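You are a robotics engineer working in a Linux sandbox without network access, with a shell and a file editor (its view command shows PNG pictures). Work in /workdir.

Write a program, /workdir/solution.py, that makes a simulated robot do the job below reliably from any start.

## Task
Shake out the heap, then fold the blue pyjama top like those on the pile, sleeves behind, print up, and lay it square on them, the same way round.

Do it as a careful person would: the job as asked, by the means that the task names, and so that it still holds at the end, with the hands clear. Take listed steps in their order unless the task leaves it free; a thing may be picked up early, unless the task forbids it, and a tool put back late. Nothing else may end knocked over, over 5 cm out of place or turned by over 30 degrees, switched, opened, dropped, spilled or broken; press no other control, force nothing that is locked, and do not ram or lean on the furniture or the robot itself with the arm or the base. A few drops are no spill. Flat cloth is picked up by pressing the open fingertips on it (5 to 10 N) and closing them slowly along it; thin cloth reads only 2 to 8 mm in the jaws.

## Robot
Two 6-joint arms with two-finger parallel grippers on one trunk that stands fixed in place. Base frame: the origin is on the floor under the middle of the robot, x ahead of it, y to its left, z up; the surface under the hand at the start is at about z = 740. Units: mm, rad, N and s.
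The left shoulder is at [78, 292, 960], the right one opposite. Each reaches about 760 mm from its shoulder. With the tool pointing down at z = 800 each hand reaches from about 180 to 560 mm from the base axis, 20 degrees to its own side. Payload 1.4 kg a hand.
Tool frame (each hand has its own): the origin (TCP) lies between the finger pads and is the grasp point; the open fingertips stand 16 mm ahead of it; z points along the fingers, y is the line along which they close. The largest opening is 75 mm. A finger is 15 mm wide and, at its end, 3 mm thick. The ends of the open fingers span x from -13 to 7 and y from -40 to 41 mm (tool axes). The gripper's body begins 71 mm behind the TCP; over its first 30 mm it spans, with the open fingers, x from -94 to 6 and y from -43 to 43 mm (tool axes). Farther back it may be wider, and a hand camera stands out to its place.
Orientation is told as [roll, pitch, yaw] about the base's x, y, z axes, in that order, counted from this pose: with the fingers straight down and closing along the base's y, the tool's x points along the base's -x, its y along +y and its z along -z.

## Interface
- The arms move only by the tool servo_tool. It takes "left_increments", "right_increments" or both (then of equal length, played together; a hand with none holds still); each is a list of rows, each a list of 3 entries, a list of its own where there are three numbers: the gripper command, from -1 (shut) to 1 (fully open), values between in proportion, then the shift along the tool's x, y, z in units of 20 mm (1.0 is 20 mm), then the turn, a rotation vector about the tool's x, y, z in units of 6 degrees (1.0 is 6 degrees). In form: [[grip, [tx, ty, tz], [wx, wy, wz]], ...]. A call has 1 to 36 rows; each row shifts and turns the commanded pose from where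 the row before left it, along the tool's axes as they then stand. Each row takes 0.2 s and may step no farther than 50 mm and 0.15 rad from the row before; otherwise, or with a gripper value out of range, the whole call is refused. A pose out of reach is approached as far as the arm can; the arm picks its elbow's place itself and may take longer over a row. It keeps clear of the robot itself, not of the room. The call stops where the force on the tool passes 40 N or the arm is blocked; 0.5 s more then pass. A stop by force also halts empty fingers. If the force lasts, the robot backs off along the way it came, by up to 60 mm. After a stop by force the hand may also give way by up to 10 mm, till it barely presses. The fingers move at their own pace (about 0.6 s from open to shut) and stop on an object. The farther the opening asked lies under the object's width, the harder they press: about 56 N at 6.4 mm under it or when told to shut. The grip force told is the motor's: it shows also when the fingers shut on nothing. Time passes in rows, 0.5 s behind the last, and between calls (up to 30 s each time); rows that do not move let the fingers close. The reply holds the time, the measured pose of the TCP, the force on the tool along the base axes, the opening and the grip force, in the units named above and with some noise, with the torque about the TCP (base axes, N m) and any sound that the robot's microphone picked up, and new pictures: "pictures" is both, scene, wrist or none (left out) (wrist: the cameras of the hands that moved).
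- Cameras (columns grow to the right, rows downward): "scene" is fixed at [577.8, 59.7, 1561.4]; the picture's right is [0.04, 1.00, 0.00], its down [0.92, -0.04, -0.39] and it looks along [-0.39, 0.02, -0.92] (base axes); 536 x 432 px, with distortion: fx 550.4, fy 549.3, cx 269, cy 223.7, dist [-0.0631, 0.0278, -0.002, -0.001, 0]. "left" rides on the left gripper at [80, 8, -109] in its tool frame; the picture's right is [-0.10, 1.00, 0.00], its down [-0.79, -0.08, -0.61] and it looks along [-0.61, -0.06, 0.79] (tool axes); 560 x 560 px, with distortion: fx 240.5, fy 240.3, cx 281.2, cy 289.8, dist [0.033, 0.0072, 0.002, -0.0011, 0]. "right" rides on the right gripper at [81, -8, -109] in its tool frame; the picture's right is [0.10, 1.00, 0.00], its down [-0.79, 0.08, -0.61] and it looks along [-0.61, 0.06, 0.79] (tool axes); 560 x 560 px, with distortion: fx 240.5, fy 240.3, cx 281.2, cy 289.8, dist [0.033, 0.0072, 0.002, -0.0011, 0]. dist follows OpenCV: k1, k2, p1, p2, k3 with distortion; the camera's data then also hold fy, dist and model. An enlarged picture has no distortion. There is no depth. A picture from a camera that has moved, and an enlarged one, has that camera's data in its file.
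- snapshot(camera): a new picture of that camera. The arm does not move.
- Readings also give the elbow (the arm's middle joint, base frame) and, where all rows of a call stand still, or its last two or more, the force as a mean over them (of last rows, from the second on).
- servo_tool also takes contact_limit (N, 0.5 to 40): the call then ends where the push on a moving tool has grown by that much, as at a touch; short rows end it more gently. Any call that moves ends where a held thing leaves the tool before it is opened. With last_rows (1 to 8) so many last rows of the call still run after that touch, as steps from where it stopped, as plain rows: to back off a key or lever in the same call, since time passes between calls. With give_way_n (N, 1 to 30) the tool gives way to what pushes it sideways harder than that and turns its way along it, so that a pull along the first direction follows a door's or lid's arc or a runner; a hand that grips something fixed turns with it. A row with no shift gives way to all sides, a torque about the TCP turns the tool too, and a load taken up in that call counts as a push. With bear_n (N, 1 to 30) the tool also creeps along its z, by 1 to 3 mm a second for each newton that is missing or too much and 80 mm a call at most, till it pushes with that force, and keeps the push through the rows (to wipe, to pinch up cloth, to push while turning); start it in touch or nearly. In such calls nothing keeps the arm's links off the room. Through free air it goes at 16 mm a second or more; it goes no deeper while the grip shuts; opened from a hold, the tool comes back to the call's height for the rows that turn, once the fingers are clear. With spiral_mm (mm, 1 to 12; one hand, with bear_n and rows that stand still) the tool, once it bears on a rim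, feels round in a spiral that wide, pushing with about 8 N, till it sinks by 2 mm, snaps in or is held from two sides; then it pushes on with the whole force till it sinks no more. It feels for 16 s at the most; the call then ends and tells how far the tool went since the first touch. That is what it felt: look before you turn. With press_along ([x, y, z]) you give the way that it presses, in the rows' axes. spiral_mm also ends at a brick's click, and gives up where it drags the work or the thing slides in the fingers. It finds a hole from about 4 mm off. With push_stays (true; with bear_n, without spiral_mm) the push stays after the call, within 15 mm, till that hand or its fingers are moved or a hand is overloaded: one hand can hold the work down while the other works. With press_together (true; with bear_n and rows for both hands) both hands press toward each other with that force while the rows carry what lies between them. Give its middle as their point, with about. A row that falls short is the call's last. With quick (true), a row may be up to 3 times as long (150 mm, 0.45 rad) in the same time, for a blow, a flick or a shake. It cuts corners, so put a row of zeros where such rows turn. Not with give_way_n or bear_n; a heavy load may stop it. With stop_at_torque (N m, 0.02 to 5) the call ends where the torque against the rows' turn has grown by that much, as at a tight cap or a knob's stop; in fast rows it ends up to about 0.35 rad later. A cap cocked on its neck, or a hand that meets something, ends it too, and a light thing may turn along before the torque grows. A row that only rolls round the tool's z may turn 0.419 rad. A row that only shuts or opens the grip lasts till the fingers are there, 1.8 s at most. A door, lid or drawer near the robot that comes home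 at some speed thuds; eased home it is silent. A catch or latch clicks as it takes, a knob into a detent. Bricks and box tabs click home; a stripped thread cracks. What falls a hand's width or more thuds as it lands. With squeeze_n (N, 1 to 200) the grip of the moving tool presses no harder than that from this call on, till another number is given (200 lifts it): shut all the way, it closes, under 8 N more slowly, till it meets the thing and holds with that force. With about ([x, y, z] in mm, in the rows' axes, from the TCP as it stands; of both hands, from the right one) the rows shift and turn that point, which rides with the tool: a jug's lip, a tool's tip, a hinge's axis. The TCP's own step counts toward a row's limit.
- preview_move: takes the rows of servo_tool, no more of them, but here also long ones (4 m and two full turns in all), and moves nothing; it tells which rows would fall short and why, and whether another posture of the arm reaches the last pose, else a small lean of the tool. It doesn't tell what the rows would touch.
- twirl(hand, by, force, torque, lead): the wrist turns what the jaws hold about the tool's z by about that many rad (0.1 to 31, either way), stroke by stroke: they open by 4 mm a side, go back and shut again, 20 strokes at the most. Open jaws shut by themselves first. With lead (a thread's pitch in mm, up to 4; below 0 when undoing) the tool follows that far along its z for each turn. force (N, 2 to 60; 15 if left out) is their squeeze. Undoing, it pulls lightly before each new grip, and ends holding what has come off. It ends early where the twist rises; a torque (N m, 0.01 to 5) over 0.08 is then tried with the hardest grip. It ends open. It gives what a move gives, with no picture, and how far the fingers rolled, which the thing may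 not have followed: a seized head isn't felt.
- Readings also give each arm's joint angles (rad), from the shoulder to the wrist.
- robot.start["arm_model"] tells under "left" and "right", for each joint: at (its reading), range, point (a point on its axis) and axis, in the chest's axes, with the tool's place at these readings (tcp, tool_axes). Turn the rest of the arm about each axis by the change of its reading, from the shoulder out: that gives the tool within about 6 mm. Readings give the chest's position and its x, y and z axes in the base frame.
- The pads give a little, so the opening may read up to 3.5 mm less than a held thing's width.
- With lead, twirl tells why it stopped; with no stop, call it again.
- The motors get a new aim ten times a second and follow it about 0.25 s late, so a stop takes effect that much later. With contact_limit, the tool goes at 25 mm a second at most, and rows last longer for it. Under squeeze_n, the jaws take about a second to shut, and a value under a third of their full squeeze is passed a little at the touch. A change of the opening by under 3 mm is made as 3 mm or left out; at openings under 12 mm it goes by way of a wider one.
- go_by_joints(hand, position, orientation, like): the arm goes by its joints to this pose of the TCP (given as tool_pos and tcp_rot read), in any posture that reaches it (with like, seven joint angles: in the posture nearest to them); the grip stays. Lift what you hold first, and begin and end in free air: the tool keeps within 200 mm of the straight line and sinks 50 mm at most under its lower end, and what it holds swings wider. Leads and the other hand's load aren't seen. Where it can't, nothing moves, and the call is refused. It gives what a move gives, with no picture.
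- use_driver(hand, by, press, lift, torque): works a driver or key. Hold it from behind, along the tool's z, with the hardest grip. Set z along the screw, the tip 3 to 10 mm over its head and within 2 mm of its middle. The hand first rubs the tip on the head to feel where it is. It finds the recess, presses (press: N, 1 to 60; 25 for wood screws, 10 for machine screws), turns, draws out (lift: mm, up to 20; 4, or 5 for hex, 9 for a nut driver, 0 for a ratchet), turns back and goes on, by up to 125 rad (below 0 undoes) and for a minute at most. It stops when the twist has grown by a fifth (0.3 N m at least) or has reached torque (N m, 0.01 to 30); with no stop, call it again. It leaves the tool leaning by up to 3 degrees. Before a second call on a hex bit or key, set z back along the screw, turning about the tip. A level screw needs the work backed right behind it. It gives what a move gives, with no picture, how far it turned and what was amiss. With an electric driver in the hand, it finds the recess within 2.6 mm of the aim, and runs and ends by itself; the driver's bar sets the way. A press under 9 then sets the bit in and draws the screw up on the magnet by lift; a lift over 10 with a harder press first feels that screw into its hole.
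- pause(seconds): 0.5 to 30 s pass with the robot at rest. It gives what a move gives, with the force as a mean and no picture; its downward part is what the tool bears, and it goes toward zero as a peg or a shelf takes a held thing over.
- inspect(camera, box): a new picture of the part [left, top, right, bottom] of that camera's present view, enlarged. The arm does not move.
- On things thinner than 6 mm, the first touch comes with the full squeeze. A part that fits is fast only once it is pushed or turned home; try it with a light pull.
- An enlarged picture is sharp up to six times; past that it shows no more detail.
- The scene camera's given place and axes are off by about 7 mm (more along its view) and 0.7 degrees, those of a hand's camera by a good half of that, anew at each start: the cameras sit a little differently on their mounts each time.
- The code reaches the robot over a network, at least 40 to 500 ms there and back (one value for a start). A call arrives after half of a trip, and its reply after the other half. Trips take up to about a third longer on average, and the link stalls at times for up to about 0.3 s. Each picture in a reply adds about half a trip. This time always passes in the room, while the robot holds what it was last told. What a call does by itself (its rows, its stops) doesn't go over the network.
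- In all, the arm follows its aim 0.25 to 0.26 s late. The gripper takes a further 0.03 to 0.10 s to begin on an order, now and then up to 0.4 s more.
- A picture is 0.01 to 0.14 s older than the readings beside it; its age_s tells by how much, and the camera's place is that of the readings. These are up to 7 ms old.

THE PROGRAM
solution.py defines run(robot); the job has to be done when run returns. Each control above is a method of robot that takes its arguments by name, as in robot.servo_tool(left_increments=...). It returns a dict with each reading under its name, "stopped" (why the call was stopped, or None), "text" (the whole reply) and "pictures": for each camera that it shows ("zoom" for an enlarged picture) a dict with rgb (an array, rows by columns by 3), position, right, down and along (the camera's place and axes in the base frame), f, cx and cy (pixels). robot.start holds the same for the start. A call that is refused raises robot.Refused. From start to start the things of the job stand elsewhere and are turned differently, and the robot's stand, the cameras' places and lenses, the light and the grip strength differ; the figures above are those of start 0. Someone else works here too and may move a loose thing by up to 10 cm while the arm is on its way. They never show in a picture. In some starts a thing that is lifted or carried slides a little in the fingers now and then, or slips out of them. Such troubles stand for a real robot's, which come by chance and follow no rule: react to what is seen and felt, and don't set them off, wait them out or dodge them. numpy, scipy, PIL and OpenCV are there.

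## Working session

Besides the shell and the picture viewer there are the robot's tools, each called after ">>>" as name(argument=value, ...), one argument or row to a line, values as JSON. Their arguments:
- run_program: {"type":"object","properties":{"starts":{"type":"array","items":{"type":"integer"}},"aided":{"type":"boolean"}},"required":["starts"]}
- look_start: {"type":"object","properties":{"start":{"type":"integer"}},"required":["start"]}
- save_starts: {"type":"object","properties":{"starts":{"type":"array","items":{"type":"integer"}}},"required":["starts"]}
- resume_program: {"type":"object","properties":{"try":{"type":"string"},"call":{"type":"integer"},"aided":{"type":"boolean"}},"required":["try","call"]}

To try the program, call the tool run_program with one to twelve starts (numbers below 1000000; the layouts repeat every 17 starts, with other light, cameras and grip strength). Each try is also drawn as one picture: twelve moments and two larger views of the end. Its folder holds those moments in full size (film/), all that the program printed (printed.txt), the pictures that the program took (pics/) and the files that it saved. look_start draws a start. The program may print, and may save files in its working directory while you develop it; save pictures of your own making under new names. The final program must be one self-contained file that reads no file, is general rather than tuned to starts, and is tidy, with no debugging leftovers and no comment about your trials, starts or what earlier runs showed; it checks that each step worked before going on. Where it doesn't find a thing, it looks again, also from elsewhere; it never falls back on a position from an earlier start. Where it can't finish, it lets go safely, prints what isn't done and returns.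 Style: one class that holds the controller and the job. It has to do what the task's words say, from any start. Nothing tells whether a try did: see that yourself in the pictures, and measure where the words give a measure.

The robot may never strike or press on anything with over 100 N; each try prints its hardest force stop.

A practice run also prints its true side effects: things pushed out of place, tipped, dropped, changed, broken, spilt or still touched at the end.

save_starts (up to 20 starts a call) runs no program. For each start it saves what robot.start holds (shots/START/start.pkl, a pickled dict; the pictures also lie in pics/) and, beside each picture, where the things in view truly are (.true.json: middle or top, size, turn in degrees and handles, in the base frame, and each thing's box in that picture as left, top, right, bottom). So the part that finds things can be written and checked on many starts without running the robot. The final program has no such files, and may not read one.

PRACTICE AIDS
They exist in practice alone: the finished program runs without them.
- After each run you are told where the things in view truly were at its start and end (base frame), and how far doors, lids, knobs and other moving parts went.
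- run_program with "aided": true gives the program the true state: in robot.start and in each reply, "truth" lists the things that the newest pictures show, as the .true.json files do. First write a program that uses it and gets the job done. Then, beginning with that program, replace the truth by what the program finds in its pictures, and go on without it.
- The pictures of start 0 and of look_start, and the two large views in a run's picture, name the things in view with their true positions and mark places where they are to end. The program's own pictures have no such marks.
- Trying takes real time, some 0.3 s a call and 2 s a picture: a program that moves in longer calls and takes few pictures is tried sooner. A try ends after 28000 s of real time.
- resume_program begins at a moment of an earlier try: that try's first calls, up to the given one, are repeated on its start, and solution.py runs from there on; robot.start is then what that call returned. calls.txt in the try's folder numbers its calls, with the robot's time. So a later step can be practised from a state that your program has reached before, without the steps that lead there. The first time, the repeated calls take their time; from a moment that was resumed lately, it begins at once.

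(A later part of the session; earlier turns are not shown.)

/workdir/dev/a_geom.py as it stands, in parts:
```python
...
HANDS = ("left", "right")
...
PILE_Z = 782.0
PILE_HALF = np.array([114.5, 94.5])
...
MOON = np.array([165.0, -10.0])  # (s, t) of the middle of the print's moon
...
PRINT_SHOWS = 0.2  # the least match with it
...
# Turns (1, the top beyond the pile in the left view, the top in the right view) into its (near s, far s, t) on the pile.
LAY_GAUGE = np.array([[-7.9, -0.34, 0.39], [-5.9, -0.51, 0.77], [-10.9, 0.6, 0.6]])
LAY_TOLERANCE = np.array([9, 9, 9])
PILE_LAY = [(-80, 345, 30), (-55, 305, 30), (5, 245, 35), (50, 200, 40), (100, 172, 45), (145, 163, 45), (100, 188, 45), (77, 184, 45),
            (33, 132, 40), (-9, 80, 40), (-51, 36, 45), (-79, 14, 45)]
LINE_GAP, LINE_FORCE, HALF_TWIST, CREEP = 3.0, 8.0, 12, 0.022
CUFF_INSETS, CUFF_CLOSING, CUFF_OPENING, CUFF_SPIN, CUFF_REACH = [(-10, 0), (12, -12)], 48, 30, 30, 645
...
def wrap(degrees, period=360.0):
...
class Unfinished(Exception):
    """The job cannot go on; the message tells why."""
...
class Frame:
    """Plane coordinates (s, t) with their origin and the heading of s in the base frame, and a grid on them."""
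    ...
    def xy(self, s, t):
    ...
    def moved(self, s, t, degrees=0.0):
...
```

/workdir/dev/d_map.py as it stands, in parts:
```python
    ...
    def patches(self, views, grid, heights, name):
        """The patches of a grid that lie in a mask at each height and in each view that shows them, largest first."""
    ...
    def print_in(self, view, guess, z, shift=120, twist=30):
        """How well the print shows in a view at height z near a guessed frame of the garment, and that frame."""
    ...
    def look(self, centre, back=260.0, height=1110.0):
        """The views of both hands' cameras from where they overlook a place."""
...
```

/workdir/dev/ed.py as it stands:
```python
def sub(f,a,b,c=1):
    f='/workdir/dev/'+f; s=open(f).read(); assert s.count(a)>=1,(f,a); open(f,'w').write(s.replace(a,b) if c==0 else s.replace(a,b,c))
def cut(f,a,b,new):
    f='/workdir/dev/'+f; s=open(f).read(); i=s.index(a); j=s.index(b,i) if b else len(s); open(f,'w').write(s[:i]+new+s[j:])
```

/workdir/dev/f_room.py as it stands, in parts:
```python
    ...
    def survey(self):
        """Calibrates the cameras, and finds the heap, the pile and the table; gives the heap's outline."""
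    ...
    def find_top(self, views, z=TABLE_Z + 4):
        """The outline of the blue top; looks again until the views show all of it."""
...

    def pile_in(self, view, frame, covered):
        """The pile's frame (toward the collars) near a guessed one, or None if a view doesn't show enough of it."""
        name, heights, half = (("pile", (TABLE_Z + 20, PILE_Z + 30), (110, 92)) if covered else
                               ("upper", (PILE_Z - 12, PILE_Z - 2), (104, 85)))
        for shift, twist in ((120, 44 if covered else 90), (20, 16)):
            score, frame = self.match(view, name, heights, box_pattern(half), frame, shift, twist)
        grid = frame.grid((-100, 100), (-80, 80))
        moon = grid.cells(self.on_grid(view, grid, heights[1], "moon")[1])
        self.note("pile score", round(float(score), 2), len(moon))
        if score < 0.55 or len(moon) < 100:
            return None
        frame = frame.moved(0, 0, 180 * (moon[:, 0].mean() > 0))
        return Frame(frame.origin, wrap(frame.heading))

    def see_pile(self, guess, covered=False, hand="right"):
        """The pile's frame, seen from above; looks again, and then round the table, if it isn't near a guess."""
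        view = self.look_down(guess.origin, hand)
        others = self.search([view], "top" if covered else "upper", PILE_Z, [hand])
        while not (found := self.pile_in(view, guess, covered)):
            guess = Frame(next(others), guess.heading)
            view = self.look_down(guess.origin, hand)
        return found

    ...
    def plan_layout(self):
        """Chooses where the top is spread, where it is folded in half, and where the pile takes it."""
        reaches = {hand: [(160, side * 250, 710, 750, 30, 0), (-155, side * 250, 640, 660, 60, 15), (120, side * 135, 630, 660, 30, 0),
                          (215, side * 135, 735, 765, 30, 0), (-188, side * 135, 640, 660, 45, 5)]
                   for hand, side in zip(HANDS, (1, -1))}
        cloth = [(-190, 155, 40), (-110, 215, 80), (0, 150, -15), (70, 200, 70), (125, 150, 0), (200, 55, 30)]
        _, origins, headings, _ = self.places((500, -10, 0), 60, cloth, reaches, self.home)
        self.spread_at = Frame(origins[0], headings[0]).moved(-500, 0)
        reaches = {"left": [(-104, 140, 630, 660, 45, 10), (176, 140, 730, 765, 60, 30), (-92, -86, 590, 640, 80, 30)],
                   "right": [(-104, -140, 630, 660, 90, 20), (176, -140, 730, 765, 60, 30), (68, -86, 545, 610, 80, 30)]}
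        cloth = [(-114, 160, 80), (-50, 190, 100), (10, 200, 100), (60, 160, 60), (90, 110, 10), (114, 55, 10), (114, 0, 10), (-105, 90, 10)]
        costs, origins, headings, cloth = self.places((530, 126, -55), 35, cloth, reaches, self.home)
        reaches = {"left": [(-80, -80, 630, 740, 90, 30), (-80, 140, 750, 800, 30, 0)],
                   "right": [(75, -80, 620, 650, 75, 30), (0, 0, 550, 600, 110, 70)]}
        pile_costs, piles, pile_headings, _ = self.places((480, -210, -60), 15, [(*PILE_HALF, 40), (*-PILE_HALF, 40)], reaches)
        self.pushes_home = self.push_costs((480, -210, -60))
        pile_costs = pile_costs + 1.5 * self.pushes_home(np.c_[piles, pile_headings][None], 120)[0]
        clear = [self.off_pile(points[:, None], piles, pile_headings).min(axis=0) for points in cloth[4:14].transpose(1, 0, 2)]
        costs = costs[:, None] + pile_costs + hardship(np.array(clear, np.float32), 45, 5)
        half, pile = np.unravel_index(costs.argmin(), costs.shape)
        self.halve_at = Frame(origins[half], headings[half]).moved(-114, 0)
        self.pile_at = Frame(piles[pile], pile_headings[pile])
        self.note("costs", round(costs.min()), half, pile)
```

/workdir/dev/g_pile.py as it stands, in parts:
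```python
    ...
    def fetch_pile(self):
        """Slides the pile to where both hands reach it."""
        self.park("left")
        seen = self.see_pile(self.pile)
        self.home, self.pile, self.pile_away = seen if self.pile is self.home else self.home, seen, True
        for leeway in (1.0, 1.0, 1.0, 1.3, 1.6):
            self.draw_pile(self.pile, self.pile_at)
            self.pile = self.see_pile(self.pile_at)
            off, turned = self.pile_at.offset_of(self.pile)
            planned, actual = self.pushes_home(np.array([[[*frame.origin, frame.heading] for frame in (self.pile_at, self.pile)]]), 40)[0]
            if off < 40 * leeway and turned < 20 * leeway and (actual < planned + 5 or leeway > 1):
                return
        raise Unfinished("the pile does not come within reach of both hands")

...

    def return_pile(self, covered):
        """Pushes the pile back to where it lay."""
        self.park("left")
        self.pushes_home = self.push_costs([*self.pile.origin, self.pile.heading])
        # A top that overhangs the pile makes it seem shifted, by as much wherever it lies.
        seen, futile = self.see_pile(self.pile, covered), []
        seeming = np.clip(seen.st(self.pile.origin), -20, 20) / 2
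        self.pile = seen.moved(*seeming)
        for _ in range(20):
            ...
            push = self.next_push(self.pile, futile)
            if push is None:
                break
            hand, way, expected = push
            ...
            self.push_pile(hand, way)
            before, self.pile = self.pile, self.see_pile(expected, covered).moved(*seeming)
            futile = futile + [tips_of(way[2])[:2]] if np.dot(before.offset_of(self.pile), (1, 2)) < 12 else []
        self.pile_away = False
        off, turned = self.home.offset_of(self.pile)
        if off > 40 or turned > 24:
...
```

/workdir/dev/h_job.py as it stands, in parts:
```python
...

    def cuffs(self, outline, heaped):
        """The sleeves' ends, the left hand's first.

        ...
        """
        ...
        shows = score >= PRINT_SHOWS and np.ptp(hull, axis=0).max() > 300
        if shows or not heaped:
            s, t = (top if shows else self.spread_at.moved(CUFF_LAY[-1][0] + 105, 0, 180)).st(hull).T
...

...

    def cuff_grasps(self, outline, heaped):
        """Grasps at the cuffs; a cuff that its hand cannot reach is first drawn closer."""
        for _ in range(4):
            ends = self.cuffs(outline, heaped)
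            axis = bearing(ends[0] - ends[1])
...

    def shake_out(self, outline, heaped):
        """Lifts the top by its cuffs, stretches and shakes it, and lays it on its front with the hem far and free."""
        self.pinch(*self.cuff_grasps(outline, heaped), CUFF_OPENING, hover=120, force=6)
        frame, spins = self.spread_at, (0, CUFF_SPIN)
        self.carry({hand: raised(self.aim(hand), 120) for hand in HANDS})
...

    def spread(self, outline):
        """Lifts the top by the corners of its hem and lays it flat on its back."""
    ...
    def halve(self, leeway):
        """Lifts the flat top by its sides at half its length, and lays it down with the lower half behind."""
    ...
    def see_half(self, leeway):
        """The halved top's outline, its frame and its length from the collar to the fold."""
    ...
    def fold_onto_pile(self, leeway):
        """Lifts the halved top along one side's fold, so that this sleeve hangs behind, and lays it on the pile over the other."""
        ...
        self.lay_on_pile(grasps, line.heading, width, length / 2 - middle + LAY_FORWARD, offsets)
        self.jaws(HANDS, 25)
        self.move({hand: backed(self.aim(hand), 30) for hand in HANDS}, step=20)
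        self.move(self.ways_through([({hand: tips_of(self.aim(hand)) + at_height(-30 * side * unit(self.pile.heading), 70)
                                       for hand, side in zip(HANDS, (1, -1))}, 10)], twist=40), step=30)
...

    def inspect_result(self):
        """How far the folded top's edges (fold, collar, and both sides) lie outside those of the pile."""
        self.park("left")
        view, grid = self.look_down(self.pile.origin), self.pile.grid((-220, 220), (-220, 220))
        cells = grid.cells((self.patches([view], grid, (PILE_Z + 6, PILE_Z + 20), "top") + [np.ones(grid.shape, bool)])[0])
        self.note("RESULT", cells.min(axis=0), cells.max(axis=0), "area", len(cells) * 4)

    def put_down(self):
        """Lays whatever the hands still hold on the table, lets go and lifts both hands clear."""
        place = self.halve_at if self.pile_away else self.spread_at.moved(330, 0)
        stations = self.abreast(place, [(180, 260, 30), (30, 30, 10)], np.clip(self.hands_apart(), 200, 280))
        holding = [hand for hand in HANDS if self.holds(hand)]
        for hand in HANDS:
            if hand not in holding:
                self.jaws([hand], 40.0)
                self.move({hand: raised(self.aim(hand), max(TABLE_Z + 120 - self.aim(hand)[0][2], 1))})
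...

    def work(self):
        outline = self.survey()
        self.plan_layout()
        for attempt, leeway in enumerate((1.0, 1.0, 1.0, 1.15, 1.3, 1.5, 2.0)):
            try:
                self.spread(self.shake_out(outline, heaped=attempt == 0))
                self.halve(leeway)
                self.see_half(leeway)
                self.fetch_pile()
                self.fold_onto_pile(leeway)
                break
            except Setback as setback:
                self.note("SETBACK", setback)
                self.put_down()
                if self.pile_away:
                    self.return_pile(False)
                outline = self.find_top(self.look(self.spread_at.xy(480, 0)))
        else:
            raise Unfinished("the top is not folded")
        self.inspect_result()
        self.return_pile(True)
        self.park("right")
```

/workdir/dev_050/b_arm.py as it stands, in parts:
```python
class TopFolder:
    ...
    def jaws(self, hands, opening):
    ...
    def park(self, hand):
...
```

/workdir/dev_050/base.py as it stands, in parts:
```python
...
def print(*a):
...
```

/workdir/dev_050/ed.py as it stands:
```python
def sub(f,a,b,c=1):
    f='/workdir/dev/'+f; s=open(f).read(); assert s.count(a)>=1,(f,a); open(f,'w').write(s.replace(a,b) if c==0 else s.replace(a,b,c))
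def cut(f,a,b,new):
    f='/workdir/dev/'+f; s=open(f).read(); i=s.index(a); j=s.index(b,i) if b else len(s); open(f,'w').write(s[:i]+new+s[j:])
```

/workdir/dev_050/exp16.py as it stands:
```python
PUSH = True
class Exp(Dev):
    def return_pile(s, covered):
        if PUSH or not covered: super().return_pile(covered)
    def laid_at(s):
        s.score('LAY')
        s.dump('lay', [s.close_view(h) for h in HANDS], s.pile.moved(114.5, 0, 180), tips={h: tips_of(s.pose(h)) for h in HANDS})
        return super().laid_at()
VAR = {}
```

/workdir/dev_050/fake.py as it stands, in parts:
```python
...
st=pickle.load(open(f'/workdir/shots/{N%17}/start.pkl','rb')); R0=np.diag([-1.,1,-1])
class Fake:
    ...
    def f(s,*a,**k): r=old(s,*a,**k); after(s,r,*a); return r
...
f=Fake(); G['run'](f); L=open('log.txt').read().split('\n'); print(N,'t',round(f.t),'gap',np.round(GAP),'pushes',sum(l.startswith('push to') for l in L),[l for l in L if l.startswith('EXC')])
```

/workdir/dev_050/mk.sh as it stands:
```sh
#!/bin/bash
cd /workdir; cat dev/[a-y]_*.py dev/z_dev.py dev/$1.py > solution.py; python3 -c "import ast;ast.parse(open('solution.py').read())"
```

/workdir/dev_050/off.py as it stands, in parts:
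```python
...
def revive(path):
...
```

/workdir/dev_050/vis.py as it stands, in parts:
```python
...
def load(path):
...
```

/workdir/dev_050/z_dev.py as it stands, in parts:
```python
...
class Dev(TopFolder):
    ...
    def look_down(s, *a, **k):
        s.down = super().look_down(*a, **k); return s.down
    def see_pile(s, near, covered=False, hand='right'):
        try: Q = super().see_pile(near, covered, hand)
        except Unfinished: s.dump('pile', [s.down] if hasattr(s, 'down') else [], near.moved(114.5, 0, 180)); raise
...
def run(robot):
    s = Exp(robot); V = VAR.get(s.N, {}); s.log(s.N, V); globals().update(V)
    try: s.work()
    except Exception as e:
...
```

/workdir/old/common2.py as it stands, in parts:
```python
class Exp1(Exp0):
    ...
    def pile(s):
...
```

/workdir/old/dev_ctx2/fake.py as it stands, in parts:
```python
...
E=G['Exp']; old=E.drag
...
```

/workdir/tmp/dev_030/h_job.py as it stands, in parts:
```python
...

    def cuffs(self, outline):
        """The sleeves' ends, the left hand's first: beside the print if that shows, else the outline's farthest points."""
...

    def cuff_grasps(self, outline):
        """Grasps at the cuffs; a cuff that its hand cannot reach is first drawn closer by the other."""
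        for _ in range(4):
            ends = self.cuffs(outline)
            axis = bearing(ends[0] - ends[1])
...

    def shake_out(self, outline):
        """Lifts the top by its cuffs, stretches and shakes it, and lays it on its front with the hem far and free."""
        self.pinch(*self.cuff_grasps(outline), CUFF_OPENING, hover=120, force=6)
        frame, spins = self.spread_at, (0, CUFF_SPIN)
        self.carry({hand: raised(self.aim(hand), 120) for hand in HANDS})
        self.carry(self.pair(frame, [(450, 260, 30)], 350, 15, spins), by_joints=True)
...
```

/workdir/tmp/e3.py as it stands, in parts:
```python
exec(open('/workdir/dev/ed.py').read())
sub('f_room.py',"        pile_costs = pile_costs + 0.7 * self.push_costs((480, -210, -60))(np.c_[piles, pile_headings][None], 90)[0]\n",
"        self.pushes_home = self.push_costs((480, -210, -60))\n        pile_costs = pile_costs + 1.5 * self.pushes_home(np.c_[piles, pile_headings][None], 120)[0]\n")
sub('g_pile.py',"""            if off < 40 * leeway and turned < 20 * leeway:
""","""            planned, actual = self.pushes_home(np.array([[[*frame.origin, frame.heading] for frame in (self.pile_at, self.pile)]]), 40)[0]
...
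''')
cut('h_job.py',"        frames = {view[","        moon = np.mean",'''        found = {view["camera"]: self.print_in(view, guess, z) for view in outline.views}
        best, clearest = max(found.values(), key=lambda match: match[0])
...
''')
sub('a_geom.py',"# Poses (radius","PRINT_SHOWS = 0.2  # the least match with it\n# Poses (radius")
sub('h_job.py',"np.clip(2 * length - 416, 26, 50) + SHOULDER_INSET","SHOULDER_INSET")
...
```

```bash
cd /workdir; cat > tmp/e4.py <<'E'
exec(open('/workdir/dev/ed.py').read())
cut('h_job.py',"    def inspect_result(self)","    def put_down",'''    def inspect_result(self):
        """Checks from above that the folded top lies along the pile's edges, with its print up and the same way round."""
        self.park("left")
        view, grid = self.look_down(self.pile.origin), self.pile.grid((-220, 220), (-220, 220))
        cells = grid.cells((self.patches([view], grid, (PILE_Z + 6, PILE_Z + 20), "top") + [np.ones(grid.shape, bool)])[0])
        self.note("RESULT", cells.min(axis=0), cells.max(axis=0), "area", len(cells) * 4)
        beyond = np.array([-cells.min(axis=0), cells.max(axis=0)]) - PILE_HALF
        if np.abs(beyond).max() > 25:
            self.undone.append("an edge of the top lies %d mm from the pile's" % np.abs(beyond).max())
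        score, top = self.print_in(view, self.pile.moved(PILE_HALF[0], 0, 180), PILE_Z + 25, 50, 20)
        self.note("PRINT", round(float(score), 2), self.pile.st(top.xy(*MOON)), round(wrap(top.heading - self.pile.heading - 180)))
        if score < PRINT_SHOWS:
            self.undone.append("the print does not show as on the pile")

''')
cut('h_job.py',"    def work(self)",None,'''    def work(self):
        """The whole job; after a setback it begins again with shaking out, and is a little less particular."""
        outline = self.survey()
        self.plan_layout()
        for leeway in (1.0, 1.0, 1.0, 1.15, 1.3, 1.5, 2.0):
            try:
                self.spread(self.shake_out(outline))
                self.halve(leeway)
                self.see_half(leeway)
                self.fetch_pile()
                self.fold_onto_pile(leeway)
                break
            except Setback as setback:
                self.note("SETBACK", setback)
                self.put_down()
                if self.pile_away:
                    self.return_pile()
                outline = self.find_top(self.look(self.spread_at.xy(480, 0)))
        else:
            raise Unfinished("the top does not come to lie neatly")
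        self.inspect_result()
        self.return_pile()

    def run(self):
        """Does the job, leaves the hands empty and clear in any case, and prints what is not done."""
        try:
            self.work()
        except Exception as reason:
            self.note("EXC", repr(reason)[:200], [(f.name, f.lineno) for f in __import__("traceback").extract_tb(reason.__traceback__)])
            self.undone.append(str(reason) if self.covered else "the top is not folded on the pile: %s" % reason)
            with contextlib.suppress(Exception):
                self.put_down()
                if self.pile_away:
                    self.return_pile()
        for hand in HANDS:
            with contextlib.suppress(Unfinished, self.robot.Refused):
                self.jaws([hand], 75.0)
                self.park(hand)
        if self.pile_away:
            self.undone.append("the pile is not back where it lay")
        print("Not done: " + "; ".join(self.undone) if self.undone else "The top lies folded on the pile.")
''')
sub('h_job.py',"def cuffs(self, outline, heaped)","def cuffs(self, outline)")
sub('h_job.py',"if shows or not heaped:","if shows or not self.heaped:")
sub('h_job.py',"def cuff_grasps(self, outline, heaped)","def cuff_grasps(self, outline)")
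sub('h_job.py',"self.cuffs(outline, heaped)","self.cuffs(outline)")
sub('h_job.py',"def shake_out(self, outline, heaped)","def shake_out(self, outline)")
sub('h_job.py',"self.cuff_grasps(outline, heaped), CUFF_OPENING, hover=120, force=6)\n","self.cuff_grasps(outline), CUFF_OPENING, hover=120, force=6)\n        self.heaped = False\n")
sub('h_job.py',"        self.jaws(HANDS, 25)\n","        self.jaws(HANDS, 25)\n        self.covered = True\n")
sub('b_arm.py',"        self.pile_away = False\n","        self.heaped, self.pile_away, self.covered = True, False, False\n        self.undone = []\n")
sub('g_pile.py',"def return_pile(self, covered)","def return_pile(self)")
sub('g_pile.py',"self.see_pile(self.pile, covered)","self.see_pile(self.pile)")
sub('g_pile.py',"self.see_pile(expected, covered)","self.see_pile(expected)")
sub('f_room.py',"def pile_in(self, view, frame, covered)","def pile_in(self, view, frame)")
sub('f_room.py',"(110, 92)) if covered else","(110, 92)) if self.covered else")
sub('f_room.py',"44 if covered else 90","44 if self.covered else 90")
sub('f_room.py',"def see_pile(self, guess, covered=False, hand","def see_pile(self, guess, hand")
sub('f_room.py','"top" if covered else','"top" if self.covered else')
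sub('f_room.py',"self.pile_in(view, guess, covered)","self.pile_in(view, guess)")
sub('z_dev.py',"def see_pile(s, near, covered=False, hand='right'):\n        try: Q = super().see_pile(near, covered, hand)","def see_pile(s, near, hand='right'):\n        covered = s.covered\n        try: Q = super().see_pile(near, hand)")
cut('z_dev.py',"    try: s.work()",None,"    s.run()\n")
sub('exp16.py',"def return_pile(s, covered):\n        if PUSH or not covered: super().return_pile(covered)","def return_pile(s):\n        if PUSH or not s.covered: super().return_pile()")
sub('exp20.py',"return_pile(False)","return_pile()")
E
python3 tmp/e4.py; bash dev/mk.sh exp16; cat dev/fake.py | head -60; for d in runs/050_start*; do echo ${d##*start} $(grep -E '^score' $d/log.txt | tail -1 | cut -c1-110); done
```

```text
"""dry run of solution.py against a kinematic stand-in with recorded pictures (catches crashes only)"""
import sys, os, pickle, numpy as np
from scipy.spatial.transform import Rotation as Rot
N=int(sys.argv[1]); d=f'/workdir/tmp/dry_start{N}'; os.makedirs(d,exist_ok=True); os.chdir(d)
G={}; exec(compile(open('/workdir/solution.py').read(),'solution.py','exec'),G)
import cv2
st=pickle.load(open(f'/workdir/shots/{N%17}/start.pkl','rb')); R0=np.diag([-1.,1,-1])
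class Fake:
    class Refused(Exception): pass
    def __init__(s):
        s.start=st; s.p={h:(np.array(st[h+'_tool_pos']),Rot.from_euler('xyz',st[h+'_tcp_rot']).as_matrix()@R0) for h in ('left','right')}; s.t=0; s.g=dict(left=75,right=75)
    def rep(s,cams=()):
        r=dict(st,text='',stopped=None,t=s.t,pictures={c:st['pictures'][c] for c in cams},truth=[])
        for h,(p,R) in s.p.items(): r[h+'_tool_pos']=p.tolist(); r[h+'_tcp_rot']=Rot.from_matrix(R@R0).as_euler('xyz').tolist(); r[h+'_finger_gap']=max(3,s.g[h])
        return r
    def servo_tool(s,pictures=None,quick=False,**k):
        for h in s.p:
            rows=k.get(h+'_increments')
            if not rows: continue
            assert len(rows)<=36; p,R=s.p[h]
            for g,t,w in rows:
                assert np.linalg.norm(t)*20<=(150 if quick else 50) and np.linalg.norm(w)*np.radians(6)<=(.45 if quick else .15),(t,w)
                p=p+R@np.array(t)*20; R=R@Rot.from_rotvec(np.array(w)*np.radians(6)).as_matrix(); s.g[h]=(g+1)*37.5
                q=G['joints_for'](h,(p,R))
                if q is None or (q<G['JOINT_MIN']).any() or (q>G['JOINT_MAX']).any(): print('ROW OUT',s.t,h,p.round(),None if q is None else q.round(2))
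            s.p[h]=p,R; n=len(rows)
        s.t+=n*.2+.5
        return s.rep(dict(both=('scene','left','right'),wrist=('left','right'),scene=('scene',)).get(pictures,()))
    def snapshot(s,camera): return s.rep([camera])

LY=pickle.load(open('/workdir/tmp/layouts.pkl','rb'))[N%17]; Frame=G['Frame']; E=G['Exp']; W=dict(pile=Frame(LY['home'],LY['home'][2]))
def shape(F,f):
    g=Frame(F.xy(200,0),0,(-500,500),(-500,500)); a,b=F.st(g.points(0)).transpose(2,0,1); return G['Outline'](g,f(a,b),744,[None])
shirt=lambda a,b:((a>np.maximum(0.53*(abs(b)-53),0))&(a<410)&(abs(b)<153))|((a>90)&(a<180)&(abs(b)<220))
def survey(s):
    s.table=LY['table']; s.home=s.pile=W['pile']; s.room_yaw=0; s.look_down(s.home.origin); g=Frame(LY['heap'].mean(0),0); m=np.zeros(g.shape,np.uint8)
    cv2.fillConvexPoly(m,cv2.convexHull(((g.st(LY['heap'])+400)/2)[:,::-1].astype(np.int32)),1); W['heap']=m; W['g']=g; return G['Outline'](g,m>0,744,[None])
def find_top(s,views,z=0):
    import inspect; s.views=views
    if inspect.stack()[1].function=='cuff_grasps':
        g=W['g']; p=G['tips_of'](W['drop']); cv2.line(W['heap'],(200,200),tuple(((g.st(p)+400)/2)[::-1].astype(int).tolist()),1,12); return G['Outline'](g,W['heap']>0,744,[None])
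    return shape(s.spread_at,lambda a,b:(a>350)&(a<630)&(abs(b)<152))
def see_top(s,guess,at,z): s.views=s.look(guess.xy(at,0)); return shape(guess,shirt if at>150 else lambda a,b:shirt(a,b)&(a<226)),guess
def see_pile(s,near,covered=False,hand='right'): s.look_down(near.origin,hand); return W['pile']
def wrapm(name,after):
    old=getattr(E,name)
    def f(s,*a,**k): r=old(s,*a,**k); after(s,r,*a); return r
    setattr(E,name,f)
wrapm('draw_pile',lambda s,r,p,goal:W.update(pile=goal)); wrapm('next_push',lambda s,r,*a:r and W.update(pile=r[2])); wrapm('let_go',lambda s,r,*a:W.update(drop=s.aim('left')))
E.survey=survey; E.find_top=find_top; E.see_top=see_top; E.see_pile=see_pile; E.print_frame=lambda s,v,g,*a:g if v else None; E.locate=lambda s,v:v; E.find_lines=lambda s,v:v; E.outline_shift=lambda s,*a:(np.zeros(2),1.); E.dump=lambda *a,**k:None
op=E.play; GAP=[999,0]
def play(s,paths,**k):
    g=s.least_gap(paths)
    if g<GAP[0]: GAP[:]=g,f.t
    return op(s,paths,**k)
E.play=play
f=Fake(); G['run'](f); L=open('log.txt').read().split('\n'); print(N,'t',round(f.t),'gap',np.round(GAP),'pushes',sum(l.startswith('push to') for l in L),[l for l in L if l.startswith('EXC')])
81 score corners [[-83, -90], [115, -102], [104, 83], [-139, 57]] neck [118. -24.] top 834.0 own [[-37, -74], [-6
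82 score corners [[99, -80], [92, 77], [-131, 58], [-111, -79]] neck [78. 18.] top 830.0 own [[73, -3], [77, -15]
84 score corners [[-106, -68], [109, -73], [117, 97], [-93, 95]] neck [105. -2.] top 818.0 own [[114, 71], [95,
85 score corners [[101, -69], [105, 106], [-99, 105], [-106, -60]] neck [96. 22.] top 816.0 own [[103, 67], [97,
86
87 score corners [[-101, -71], [111, -57], [104, 88], [-105, 106]] neck [100. 14.] top 821.0 own [[74, 5], [76,
88 score corners [[105, -68], [105, 92], [-107, 91], [-114, -77]] neck [92. 26.] top 815.0 own [[89, 15], [62, -4
90 score corners [[102, -82], [99, 96], [-112, 94], [-100, -71]] neck [99. 24.] top 812.0 own [[88, 17], [101, -2
92 score corners [[-66, -98], [127, -106], [120, 72], [-127, 58]] neck [119. -7.] top 833.0 own [[-13, -56], [-3
93 score corners [[-74, -98], [108, -106], [100, 68], [-137, 47]] neck [111. -20.] top 835.0 own [[-28, -89], [-5
94 score corners [[-105, -92], [93, -92], [98, 103], [-119, 97]] neck [84. 10.] top 816.0 own [[88, 37], [97, -49
95 score corners [[-92, -76], [100, -90], [99, 84], [-113, 89]] neck [99. 23.] top 827.0 own [[73, 4], [104, -56]
```

```bash
cd /workdir; cat tmp/tang2.py; for s in 82 84 85 87 88 90 94 95; do echo == $s; grep -E '^LAY |^laid|^SCORE|^RESULT' runs/050_start$s/log.txt | cut -c1-100; done
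```

```text
exec(open('/workdir/dev/off.py').read())
def reach(s,v,corner,name):
    c=s.pile.xy(*corner); F=Frame(c,bearing(c-v['position'][:2])-90*np.sign(corner[0]))
    u,z=np.meshgrid(np.arange(-70,71.),np.arange(745,835.))
    k=cv2.remap(s.colours(v)[name].astype(np.float32),*s.project(v,np.dstack([F.xy(u,0*u),z])),cv2.INTER_LINEAR).sum(0)>3
    return u[0][k].max(initial=-70)
R=[]
for f in sorted(sum([glob.glob('runs/%s_start*/*_lay.pkl'%r) for r in sys.argv[1].split(',')],[])):
    s,d=revive(f); t=d['truth']
    if 'orange' not in t: continue
    Q=Frame(t['orange']['centre'],t['orange']['yaw']+90); c=Q.st(np.array(t['blue']['corners'])); g=lambda a,b:c[np.argmax(c@(a,b))]
    creep=CREEP*Frame(s.pile.origin,s.pile.heading+wrap(s.home.heading-s.pile.heading)/2).st(s.home.origin)
    L,Rr=d['views']
    R.append([int(f.split('start')[1].split('/')[0]),*g(-1,1),*g(1,1),*g(-1,-1),*g(1,-1),*creep,reach(s,L,(-104,85),'top'),reach(s,L,(-104,85),'upper'),reach(s,Rr,(104,85),'top'),*s.pile.st(d['tips']['left']),*s.pile.st(d['tips']['right']),*Q.st(np.array(t['blue']['neck']))])
    if d.get('name','l10')=='l10': print(np.array(R[-1]).round().astype(int))
R=np.array(R); print(R.mean(0)); print(R.std(0))
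def fit(n,y,*x):
    X=np.c_[(np.ones(len(y)),)+x]; b=np.linalg.lstsq(X,y,rcond=None)[0]; print(n,'mean %.1f sd %.1f'%(y.mean(),y.std()),b.round(2).tolist(),'res %.1f'%(y-X@b).std())
dl=R[:,11]-R[:,12]; bR=R[:,13]
far=(R[:,1]+R[:,3])/2; near=(R[:,5]+R[:,7])/2; ft=(R[:,2]+R[:,4])/2; nt=(R[:,6]+R[:,8])/2
fit('far s',far,dl,bR); fit('near s',near,dl,bR); fit('mid s',(far+near)/2,dl,bR); fit('far t',ft,dl,bR); fit('near t',nt,dl,bR); fit('mid t',(nt+ft)/2,dl,bR)
fit('near s',near,(R[:,14]+R[:,16])/2); fit('near s',near,(R[:,14]+R[:,16])/2,dl,bR); fit('near t',nt,R[:,15],R[:,17])
== 82
LAY corners [[94, -77], [99, 78], [-125, 76], [-111, -65]] neck [82. 17.] top 832.0 own [[75, -2], [
laid 0 [-6.2 -6.2  7. ] error [-6.9 -7.  -4.7]
RESULT [-122.  -84.] [ 98. 102.] area 35196
SCORE corners [[96, -81], [100, 79], [-125, 78], [-111, -69]] neck [82. 21.] top 831.0 own [[75, -2]
== 84
LAY corners [[106, -85], [126, 88], [-82, 95], [-103, -57]] neck [109. -12.] top 823.0 own [[116, 59
laid 0 [ 2.  2. 12.] error [ 2.8 16.7 -6.7]
LAY corners [[99, -79], [119, 93], [-89, 105], [-107, -51]] neck [105.  -6.] top 821.0 own [[111, 64
laid 1 [ -0.5 -13.   18.1] error [-2.9  7.  -4.3]
RESULT [-102.  -74.] [120. 114.] area 34644
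SCORE corners [[107, -72], [118, 96], [-90, 106], [-107, -56]] neck [105.  -1.] top 818.0 own [[111,
== 85
LAY corners [[99, -78], [113, 98], [-97, 100], [-103, -64]] neck [98.  6.] top 820.0 own [[108, 60],
laid 0 [-3.2 -3.2  5. ] error [-0.8  6.3 -0.9]
RESULT [-98. -78.] [114. 108.] area 35596
SCORE corners [[99, -78], [112, 100], [-97, 101], [-104, -63]] neck [98. 12.] top 819.0 own [[108, 6
== 87
LAY corners [[113, -73], [120, 95], [-93, 100], [-106, -62]] neck [106.  -1.] top 819.0 own [[105, 3
laid 0 [-4.2 -4.2 11. ] error [ 5.2 16.6 -2.7]
LAY corners [[107, -63], [108, 85], [-105, 107], [-110, -51]] neck [99.  7.] top 824.0 own [[73, 7],
laid 1 [ -8.9 -19.2  13.5] error [-5.9 -3.1 -5.1]
RESULT [-114.  -72.] [112. 108.] area 36896
SCORE corners [[107, -60], [106, 89], [-106, 110], [-104, -65]] neck [98. 13.] top 821.0 own [[73, 7
== 88
LAY corners [[93, -78], [105, 93], [-110, 86], [-112, -75]] neck [90. 27.] top 820.0 own [[87, 17], 
laid 0 [-2.6 -2.6  5.4] error [-4.6  0.4  0.5]
RESULT [-116.  -86.] [106.  96.] area 37380
SCORE corners [[93, -76], [106, 94], [-109, 90], [-114, -76]] neck [90. 29.] top 816.0 own [[87, 17]
== 90
LAY corners [[92, -79], [94, 100], [-121, 91], [-111, -64]] neck [91. 22.] top 815.0 own [[87, 33], 
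laid 0 [-2.8 -2.8 10. ] error [-10.1  -9.1  -1.7]
LAY corners [[101, -76], [103, 97], [-113, 93], [-100, -62]] neck [101.  24.] top 815.0 own [[91, 20
laid 1 [ 6.3  5.4 11.5] error [-5.  -0.2 -1.7]
RESULT [-106.  -78.] [112. 104.] area 35292
SCORE corners [[103, -81], [103, 96], [-112, 95], [-98, -70]] neck [101.  25.] top 813.0 own [[91, 1
== 94
LAY corners [[91, -88], [107, 100], [-114, 103], [-113, -77]] neck [86.  6.] top 823.0 own [[91, 34]
laid 0 [-4.2 -4.2  4.2] error [-6.6 -4.2  2.9]
RESULT [-110.  -86.] [104. 112.] area 38500
SCORE corners [[88, -93], [106, 98], [-114, 105], [-109, -82]] neck [86.  9.] top 815.0 own [[91, 34
== 95
LAY corners [[90, -90], [87, 99], [-103, 100], [-107, -64]] neck [98. 19.] top 832.0 own [[74, 7], [
laid 0 [-3.8 -3.8  8.1] error [-4.9 -1.3 -3.4]
RESULT [-112.  -76.] [108. 116.] area 37136
SCORE corners [[98, -88], [104, 82], [-109, 94], [-108, -64]] neck [98. 25.] top 830.0 own [[74, 7],
```

```bash
cd /workdir; python3 - <<'E'
import pickle,glob
for k in (85,90):
    f=sorted(glob.glob(f'runs/050_start{k}/*_push.pkl'))[-1]; t=pickle.load(open(f,'rb'))['truth']
    for n in ('blue','orange'): print({a:b for a,b in t[n].items()})
E
```

```text
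{'name': 'blue pyjama top', 'centre': [529.0, -500.0, 793.0], 'corners': [[634.0, -594.0, 793.0], [644.0, -420.0, 767.0], [440.0, -414.0, 793.0], [427.0, -578.0, 796.0]], 'top_z': 816.0, 'own_corners': [[640.0, -459.0, 783.0], [632.0, -530.0, 783.0], [553.0, -476.0, 788.0], [551.0, -537.0, 783.0]], 'lies_open': 0.27, 'neck': [632.0, -503.0, 798.0]}
{'name': 'folded orange pyjama top', 'centre': [535.0, -522.0, 771.0], 'size': [189.0, 229.0, 21.0], 'yaw': -92.0, 'tilt': 0, 'foot_top_z': [761.0, 782.0]}
{'name': 'blue pyjama top', 'centre': [314.0, -697.0, 793.0], 'corners': [[404.0, -811.0, 784.0], [438.0, -637.0, 784.0], [231.0, -595.0, 802.0], [208.0, -759.0, 792.0]], 'top_z': 812.0, 'own_corners': [[411.0, -712.0, 783.0], [415.0, -755.0, 783.0], [371.0, -673.0, 790.0], [313.0, -749.0, 782.0]], 'lies_open': 0.27, 'neck': [423.0, -707.0, 790.0]}
{'name': 'folded orange pyjama top', 'centre': [321.0, -710.0, 771.0], 'size': [189.0, 229.0, 21.0], 'yaw': -102.0, 'tilt': 0, 'foot_top_z': [761.0, 782.0]}
```

```bash
cd /workdir; cat > tmp/e5.py <<'E'
exec(open('/workdir/dev/ed.py').read())
sub('a_geom.py',"[-10.9, 0.6, 0.6]","[-4.5, 0.6, 0.6]")
sub('a_geom.py',"3.0, 8.0, 12, 0.022","3.0, 8.0, 12, 0.012")
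cut('a_geom.py',"PILE_LAY = ","LINE_GAP",'''PILE_LAY = [(-84, 345, 30), (-59, 305, 30), (1, 245, 35), (46, 200, 40), (96, 172, 45), (141, 163, 45), (96, 188, 45), (73, 184, 45),
            (29, 132, 40), (-13, 80, 40), (-55, 36, 45), (-83, 14, 45)]
''')
sub('fake.py',"def see_pile(s,near,covered=False,hand","def see_pile(s,near,hand")
sub('fake.py',"E.print_frame=lambda s,v,g,*a:g if v else None","E.print_in=lambda s,v,g,*a:(1.0 if v else 0,g); E.laid_at=lambda s:np.zeros(3)")
E
python3 tmp/e5.py; bash dev/mk.sh exp16; (for n in 0 1 2 7; do OMP_NUM_THREADS=1 python3 dev/fake.py $n 2>&1 | tail -3 | cut -c1-400; done > tmp/o1.txt & for n in 9 16 13 8; do OMP_NUM_THREADS=1 python3 dev/fake.py $n 2>&1 | tail -3| cut -c1-400; done > tmp/o2.txt; wait); cat tmp/o1.txt tmp/o2.txt; grep -h LAYOUT tmp/dry_start{0,1,2,7,9,16,13,8}/log.txt
```

```text
Not done: an edge of the top lies 125 mm from the pile's
0 t 188 gap [ 44. 114.] pushes 4 []
Not done: an edge of the top lies 96 mm from the pile's
1 t 248 gap [43. 69.] pushes 7 []
Not done: an edge of the top lies 262 mm from the pile's
2 t 254 gap [ 38. 128.] pushes 8 []
Not done: an edge of the top lies 290 mm from the pile's
7 t 266 gap [ 44. 122.] pushes 9 []
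Not done: an edge of the top lies 125 mm from the pile's
9 t 232 gap [ 39. 128.] pushes 6 []
Not done: an edge of the top lies 214 mm from the pile's
16 t 261 gap [37. 65.] pushes 8 []
Not done: an edge of the top lies 125 mm from the pile's
13 t 195 gap [ 44. 116.] pushes 4 []
Not done: an edge of the top lies 320 mm from the pile's
8 t 190 gap [ 44. 115.] pushes 4 []
LAYOUT (array([ 519., -519.]), -4) (array([500., -10.]), 0) (array([530., 126.]), -55) (array([ 444., -294.]), -69) [906, 400, -236, 896]
LAYOUT (array([ -82., -829.]), -17) (array([ 464., -262.]), 6) (array([ 434., -126.]), -48) (array([ 408., -402.]), -81) [330, -271, 803, 969]
LAYOUT (array([  49., -592.]), -72) (array([512., -10.]), 0) (array([506.,  66.]), -60) (array([ 432., -246.]), -70) [825, 594, -116, 712]
LAYOUT (array([  52., -578.]), -13) (array([500., -22.]), -1) (array([530., 126.]), -55) (array([ 432., -234.]), -68) [822, 697, -117, 593]
LAYOUT (array([ 746., -256.]), 49) (array([548.,  86.]), -7) (array([494., 234.]), -55) (array([516., -54.]), -41) [919, 204, -220, 1082]
LAYOUT (array([   3., -598.]), -39) (array([524., -70.]), 0) (array([494.,  30.]), -63) (array([ 432., -282.]), -73) [877, 550, -174, 777]
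LAYOUT (array([ 501., -613.]), 22) (array([500., -10.]), 0) (array([530., 126.]), -55) (array([ 432., -306.]), -70) [976, 343, -280, 942]
LAYOUT (array([ 491., -574.]), 26) (array([500., -10.]), 0) (array([530., 126.]), -55) (array([ 432., -306.]), -70) [914, 340, -215, 950]
```

```bash
cd /workdir; cat > tmp/e6.py <<'E'
exec(open('/workdir/dev/ed.py').read())
sub('f_room.py',"        pile_costs = pile_costs + 1.5 * self.pushes_home(np.c_[piles, pile_headings][None], 120)[0]\n",
"        pushes = self.pushes_home(np.c_[piles, pile_headings][None], 90)[0]\n        pile_costs = pile_costs + 0.6 * pushes + 1.5 * np.maximum(pushes - 12, 0)\n")
E
python3 tmp/e6.py; bash dev/mk.sh exp16; cat > tmp/lay17.py <<'E'
exec(open('/workdir/dev/off.py').read())
LY=pickle.load(open('tmp/layouts.pkl','rb'))
for k in eval(sys.argv[1]):
    s,d=revive(f'tmp/sv{k}.pkl'); s.table=LY[k]['table']; h=LY[k]['home']; s.home=Frame(h,h[2]); s.note=lambda *a:print(a[1],end=' '); s.plan_layout()
    print(k,*[(F.origin.round(),round(F.heading)) for F in (s.spread_at.moved(500,0),s.halve_at.moved(114,0),s.pile_at)],s.pushes_home(np.array([[[*s.pile_at.origin,s.pile_at.heading]]]),90))
E
(OMP_NUM_THREADS=1 python3 tmp/lay17.py 'range(0,17,2)' > tmp/o1.txt & OMP_NUM_THREADS=1 python3 tmp/lay17.py 'range(1,17,2)' > tmp/o2.txt; wait); cat tmp/o1.txt tmp/o2.txt; grep -h LAYOUT runs/050_start*/log.txt
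```

```text
5 0 (array([500., -10.]), 0) (array([530., 126.]), -55) (array([ 456., -258.]), -65) [[8.]]
9 2 (array([512., -10.]), 0) (array([506.,  78.]), -59) (array([ 444., -234.]), -68) [[11.8]]
6 4 (array([500., -10.]), 0) (array([530., 102.]), -57) (array([ 444., -270.]), -67) [[8.3]]
5 6 (array([500., -10.]), 0) (array([530., 126.]), -55) (array([ 456., -210.]), -60) [[8.3]]
5 8 (array([500., -10.]), 0) (array([530., 126.]), -55) (array([ 456., -222.]), -62) [[9.]]
6 10 (array([500., -10.]), 0) (array([530., 126.]), -55) (array([ 456., -246.]), -64) [[9.1]]
5 12 (array([500., -10.]), 0) (array([530., 126.]), -55) (array([ 456., -246.]), -64) [[8.4]]
6 14 (array([500., -10.]), 0) (array([530., 126.]), -55) (array([ 444., -258.]), -65) [[8.7]]
11 16 (array([524., -70.]), 0) (array([494.,  30.]), -63) (array([ 432., -282.]), -73) [[12.1]]
83 1 (array([ 464., -262.]), 6) (array([ 434., -126.]), -48) (array([ 420., -402.]), -80) [[11.5]]
5 3 (array([500., -10.]), 0) (array([530., 126.]), -55) (array([ 444., -246.]), -69) [[7.7]]
6 5 (array([500., -10.]), 0) (array([530., 126.]), -55) (array([ 456., -222.]), -62) [[9.9]]
13 7 (array([500., -22.]), -1) (array([530., 126.]), -55) (array([ 432., -234.]), -68) [[14.1]]
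24 9 (array([548.,  86.]), -7) (array([494., 234.]), -60) (array([504., -54.]), -41) [[15.1]]
6 11 (array([500., -10.]), 0) (array([530., 126.]), -55) (array([ 456., -210.]), -60) [[9.4]]
6 13 (array([500., -10.]), 0) (array([530., 126.]), -55) (array([ 456., -246.]), -64) [[8.9]]
6 15 (array([500., -10.]), 0) (array([530., 126.]), -55) (array([ 444., -246.]), -69) [[8.8]]
LAYOUT (array([ 504., -612.]), 23) (array([500., -10.]), 0) (array([530., 126.]), -55) (array([ 444., -246.]), -64) [981, 350, -282, 943]
LAYOUT (array([ 465., -674.]), -25) (array([500., -10.]), 0) (array([530., 126.]), -55) (array([ 456., -246.]), -64) [857, 351, -221, 929]
LAYOUT (array([ -12., -597.]), -38) (array([524., -70.]), 0) (array([494.,  30.]), -63) (array([ 444., -282.]), -73) [873, 552, -171, 579]
LAYOUT (array([ 505., -516.]), -4) (array([500., -10.]), 0) (array([530., 126.]), -55) (array([ 456., -246.]), -64) [916, 400, -224, 898]
LAYOUT (array([ -96., -835.]), -15) (array([ 476., -250.]), 8) (array([ 446., -114.]), -52) (array([ 432., -390.]), -78) [345, -267, 813, 971]
LAYOUT (array([  46., -584.]), -72) (array([500., -22.]), -1) (array([506.,  90.]), -58) (array([ 444., -222.]), -67) [819, 598, -114, 532]
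LAYOUT (array([ 374., -510.]), -31) (array([500., -10.]), 0) (array([530., 126.]), -55) (array([ 456., -246.]), -64) [866, 405, -232, 901]
LAYOUT (array([ 345., -677.]), -9) (array([500., -10.]), 0) (array([530., 126.]), -55) (array([ 456., -222.]), -62) [875, 356, -232, 943]
LAYOUT (array([  55., -575.]), -12) (array([512., -10.]), 0) (array([530., 138.]), -54) (array([ 444., -186.]), -58) [816, 700, -112, 517]
LAYOUT (array([ 473., -578.]), 27) (array([500., -10.]), 0) (array([530., 126.]), -55) (array([ 456., -222.]), -62) [913, 349, -217, 949]
LAYOUT (array([ 756., -252.]), 50) (array([548.,  86.]), -7) (array([506., 198.]), -53) (array([528., -90.]), -44) [919, 201, -210, 1101]
LAYOUT (array([ 547., -650.]), 20) (array([500., -10.]), 0) (array([530., 126.]), -55) (array([ 456., -246.]), -64) [974, 342, -279, 942]
```

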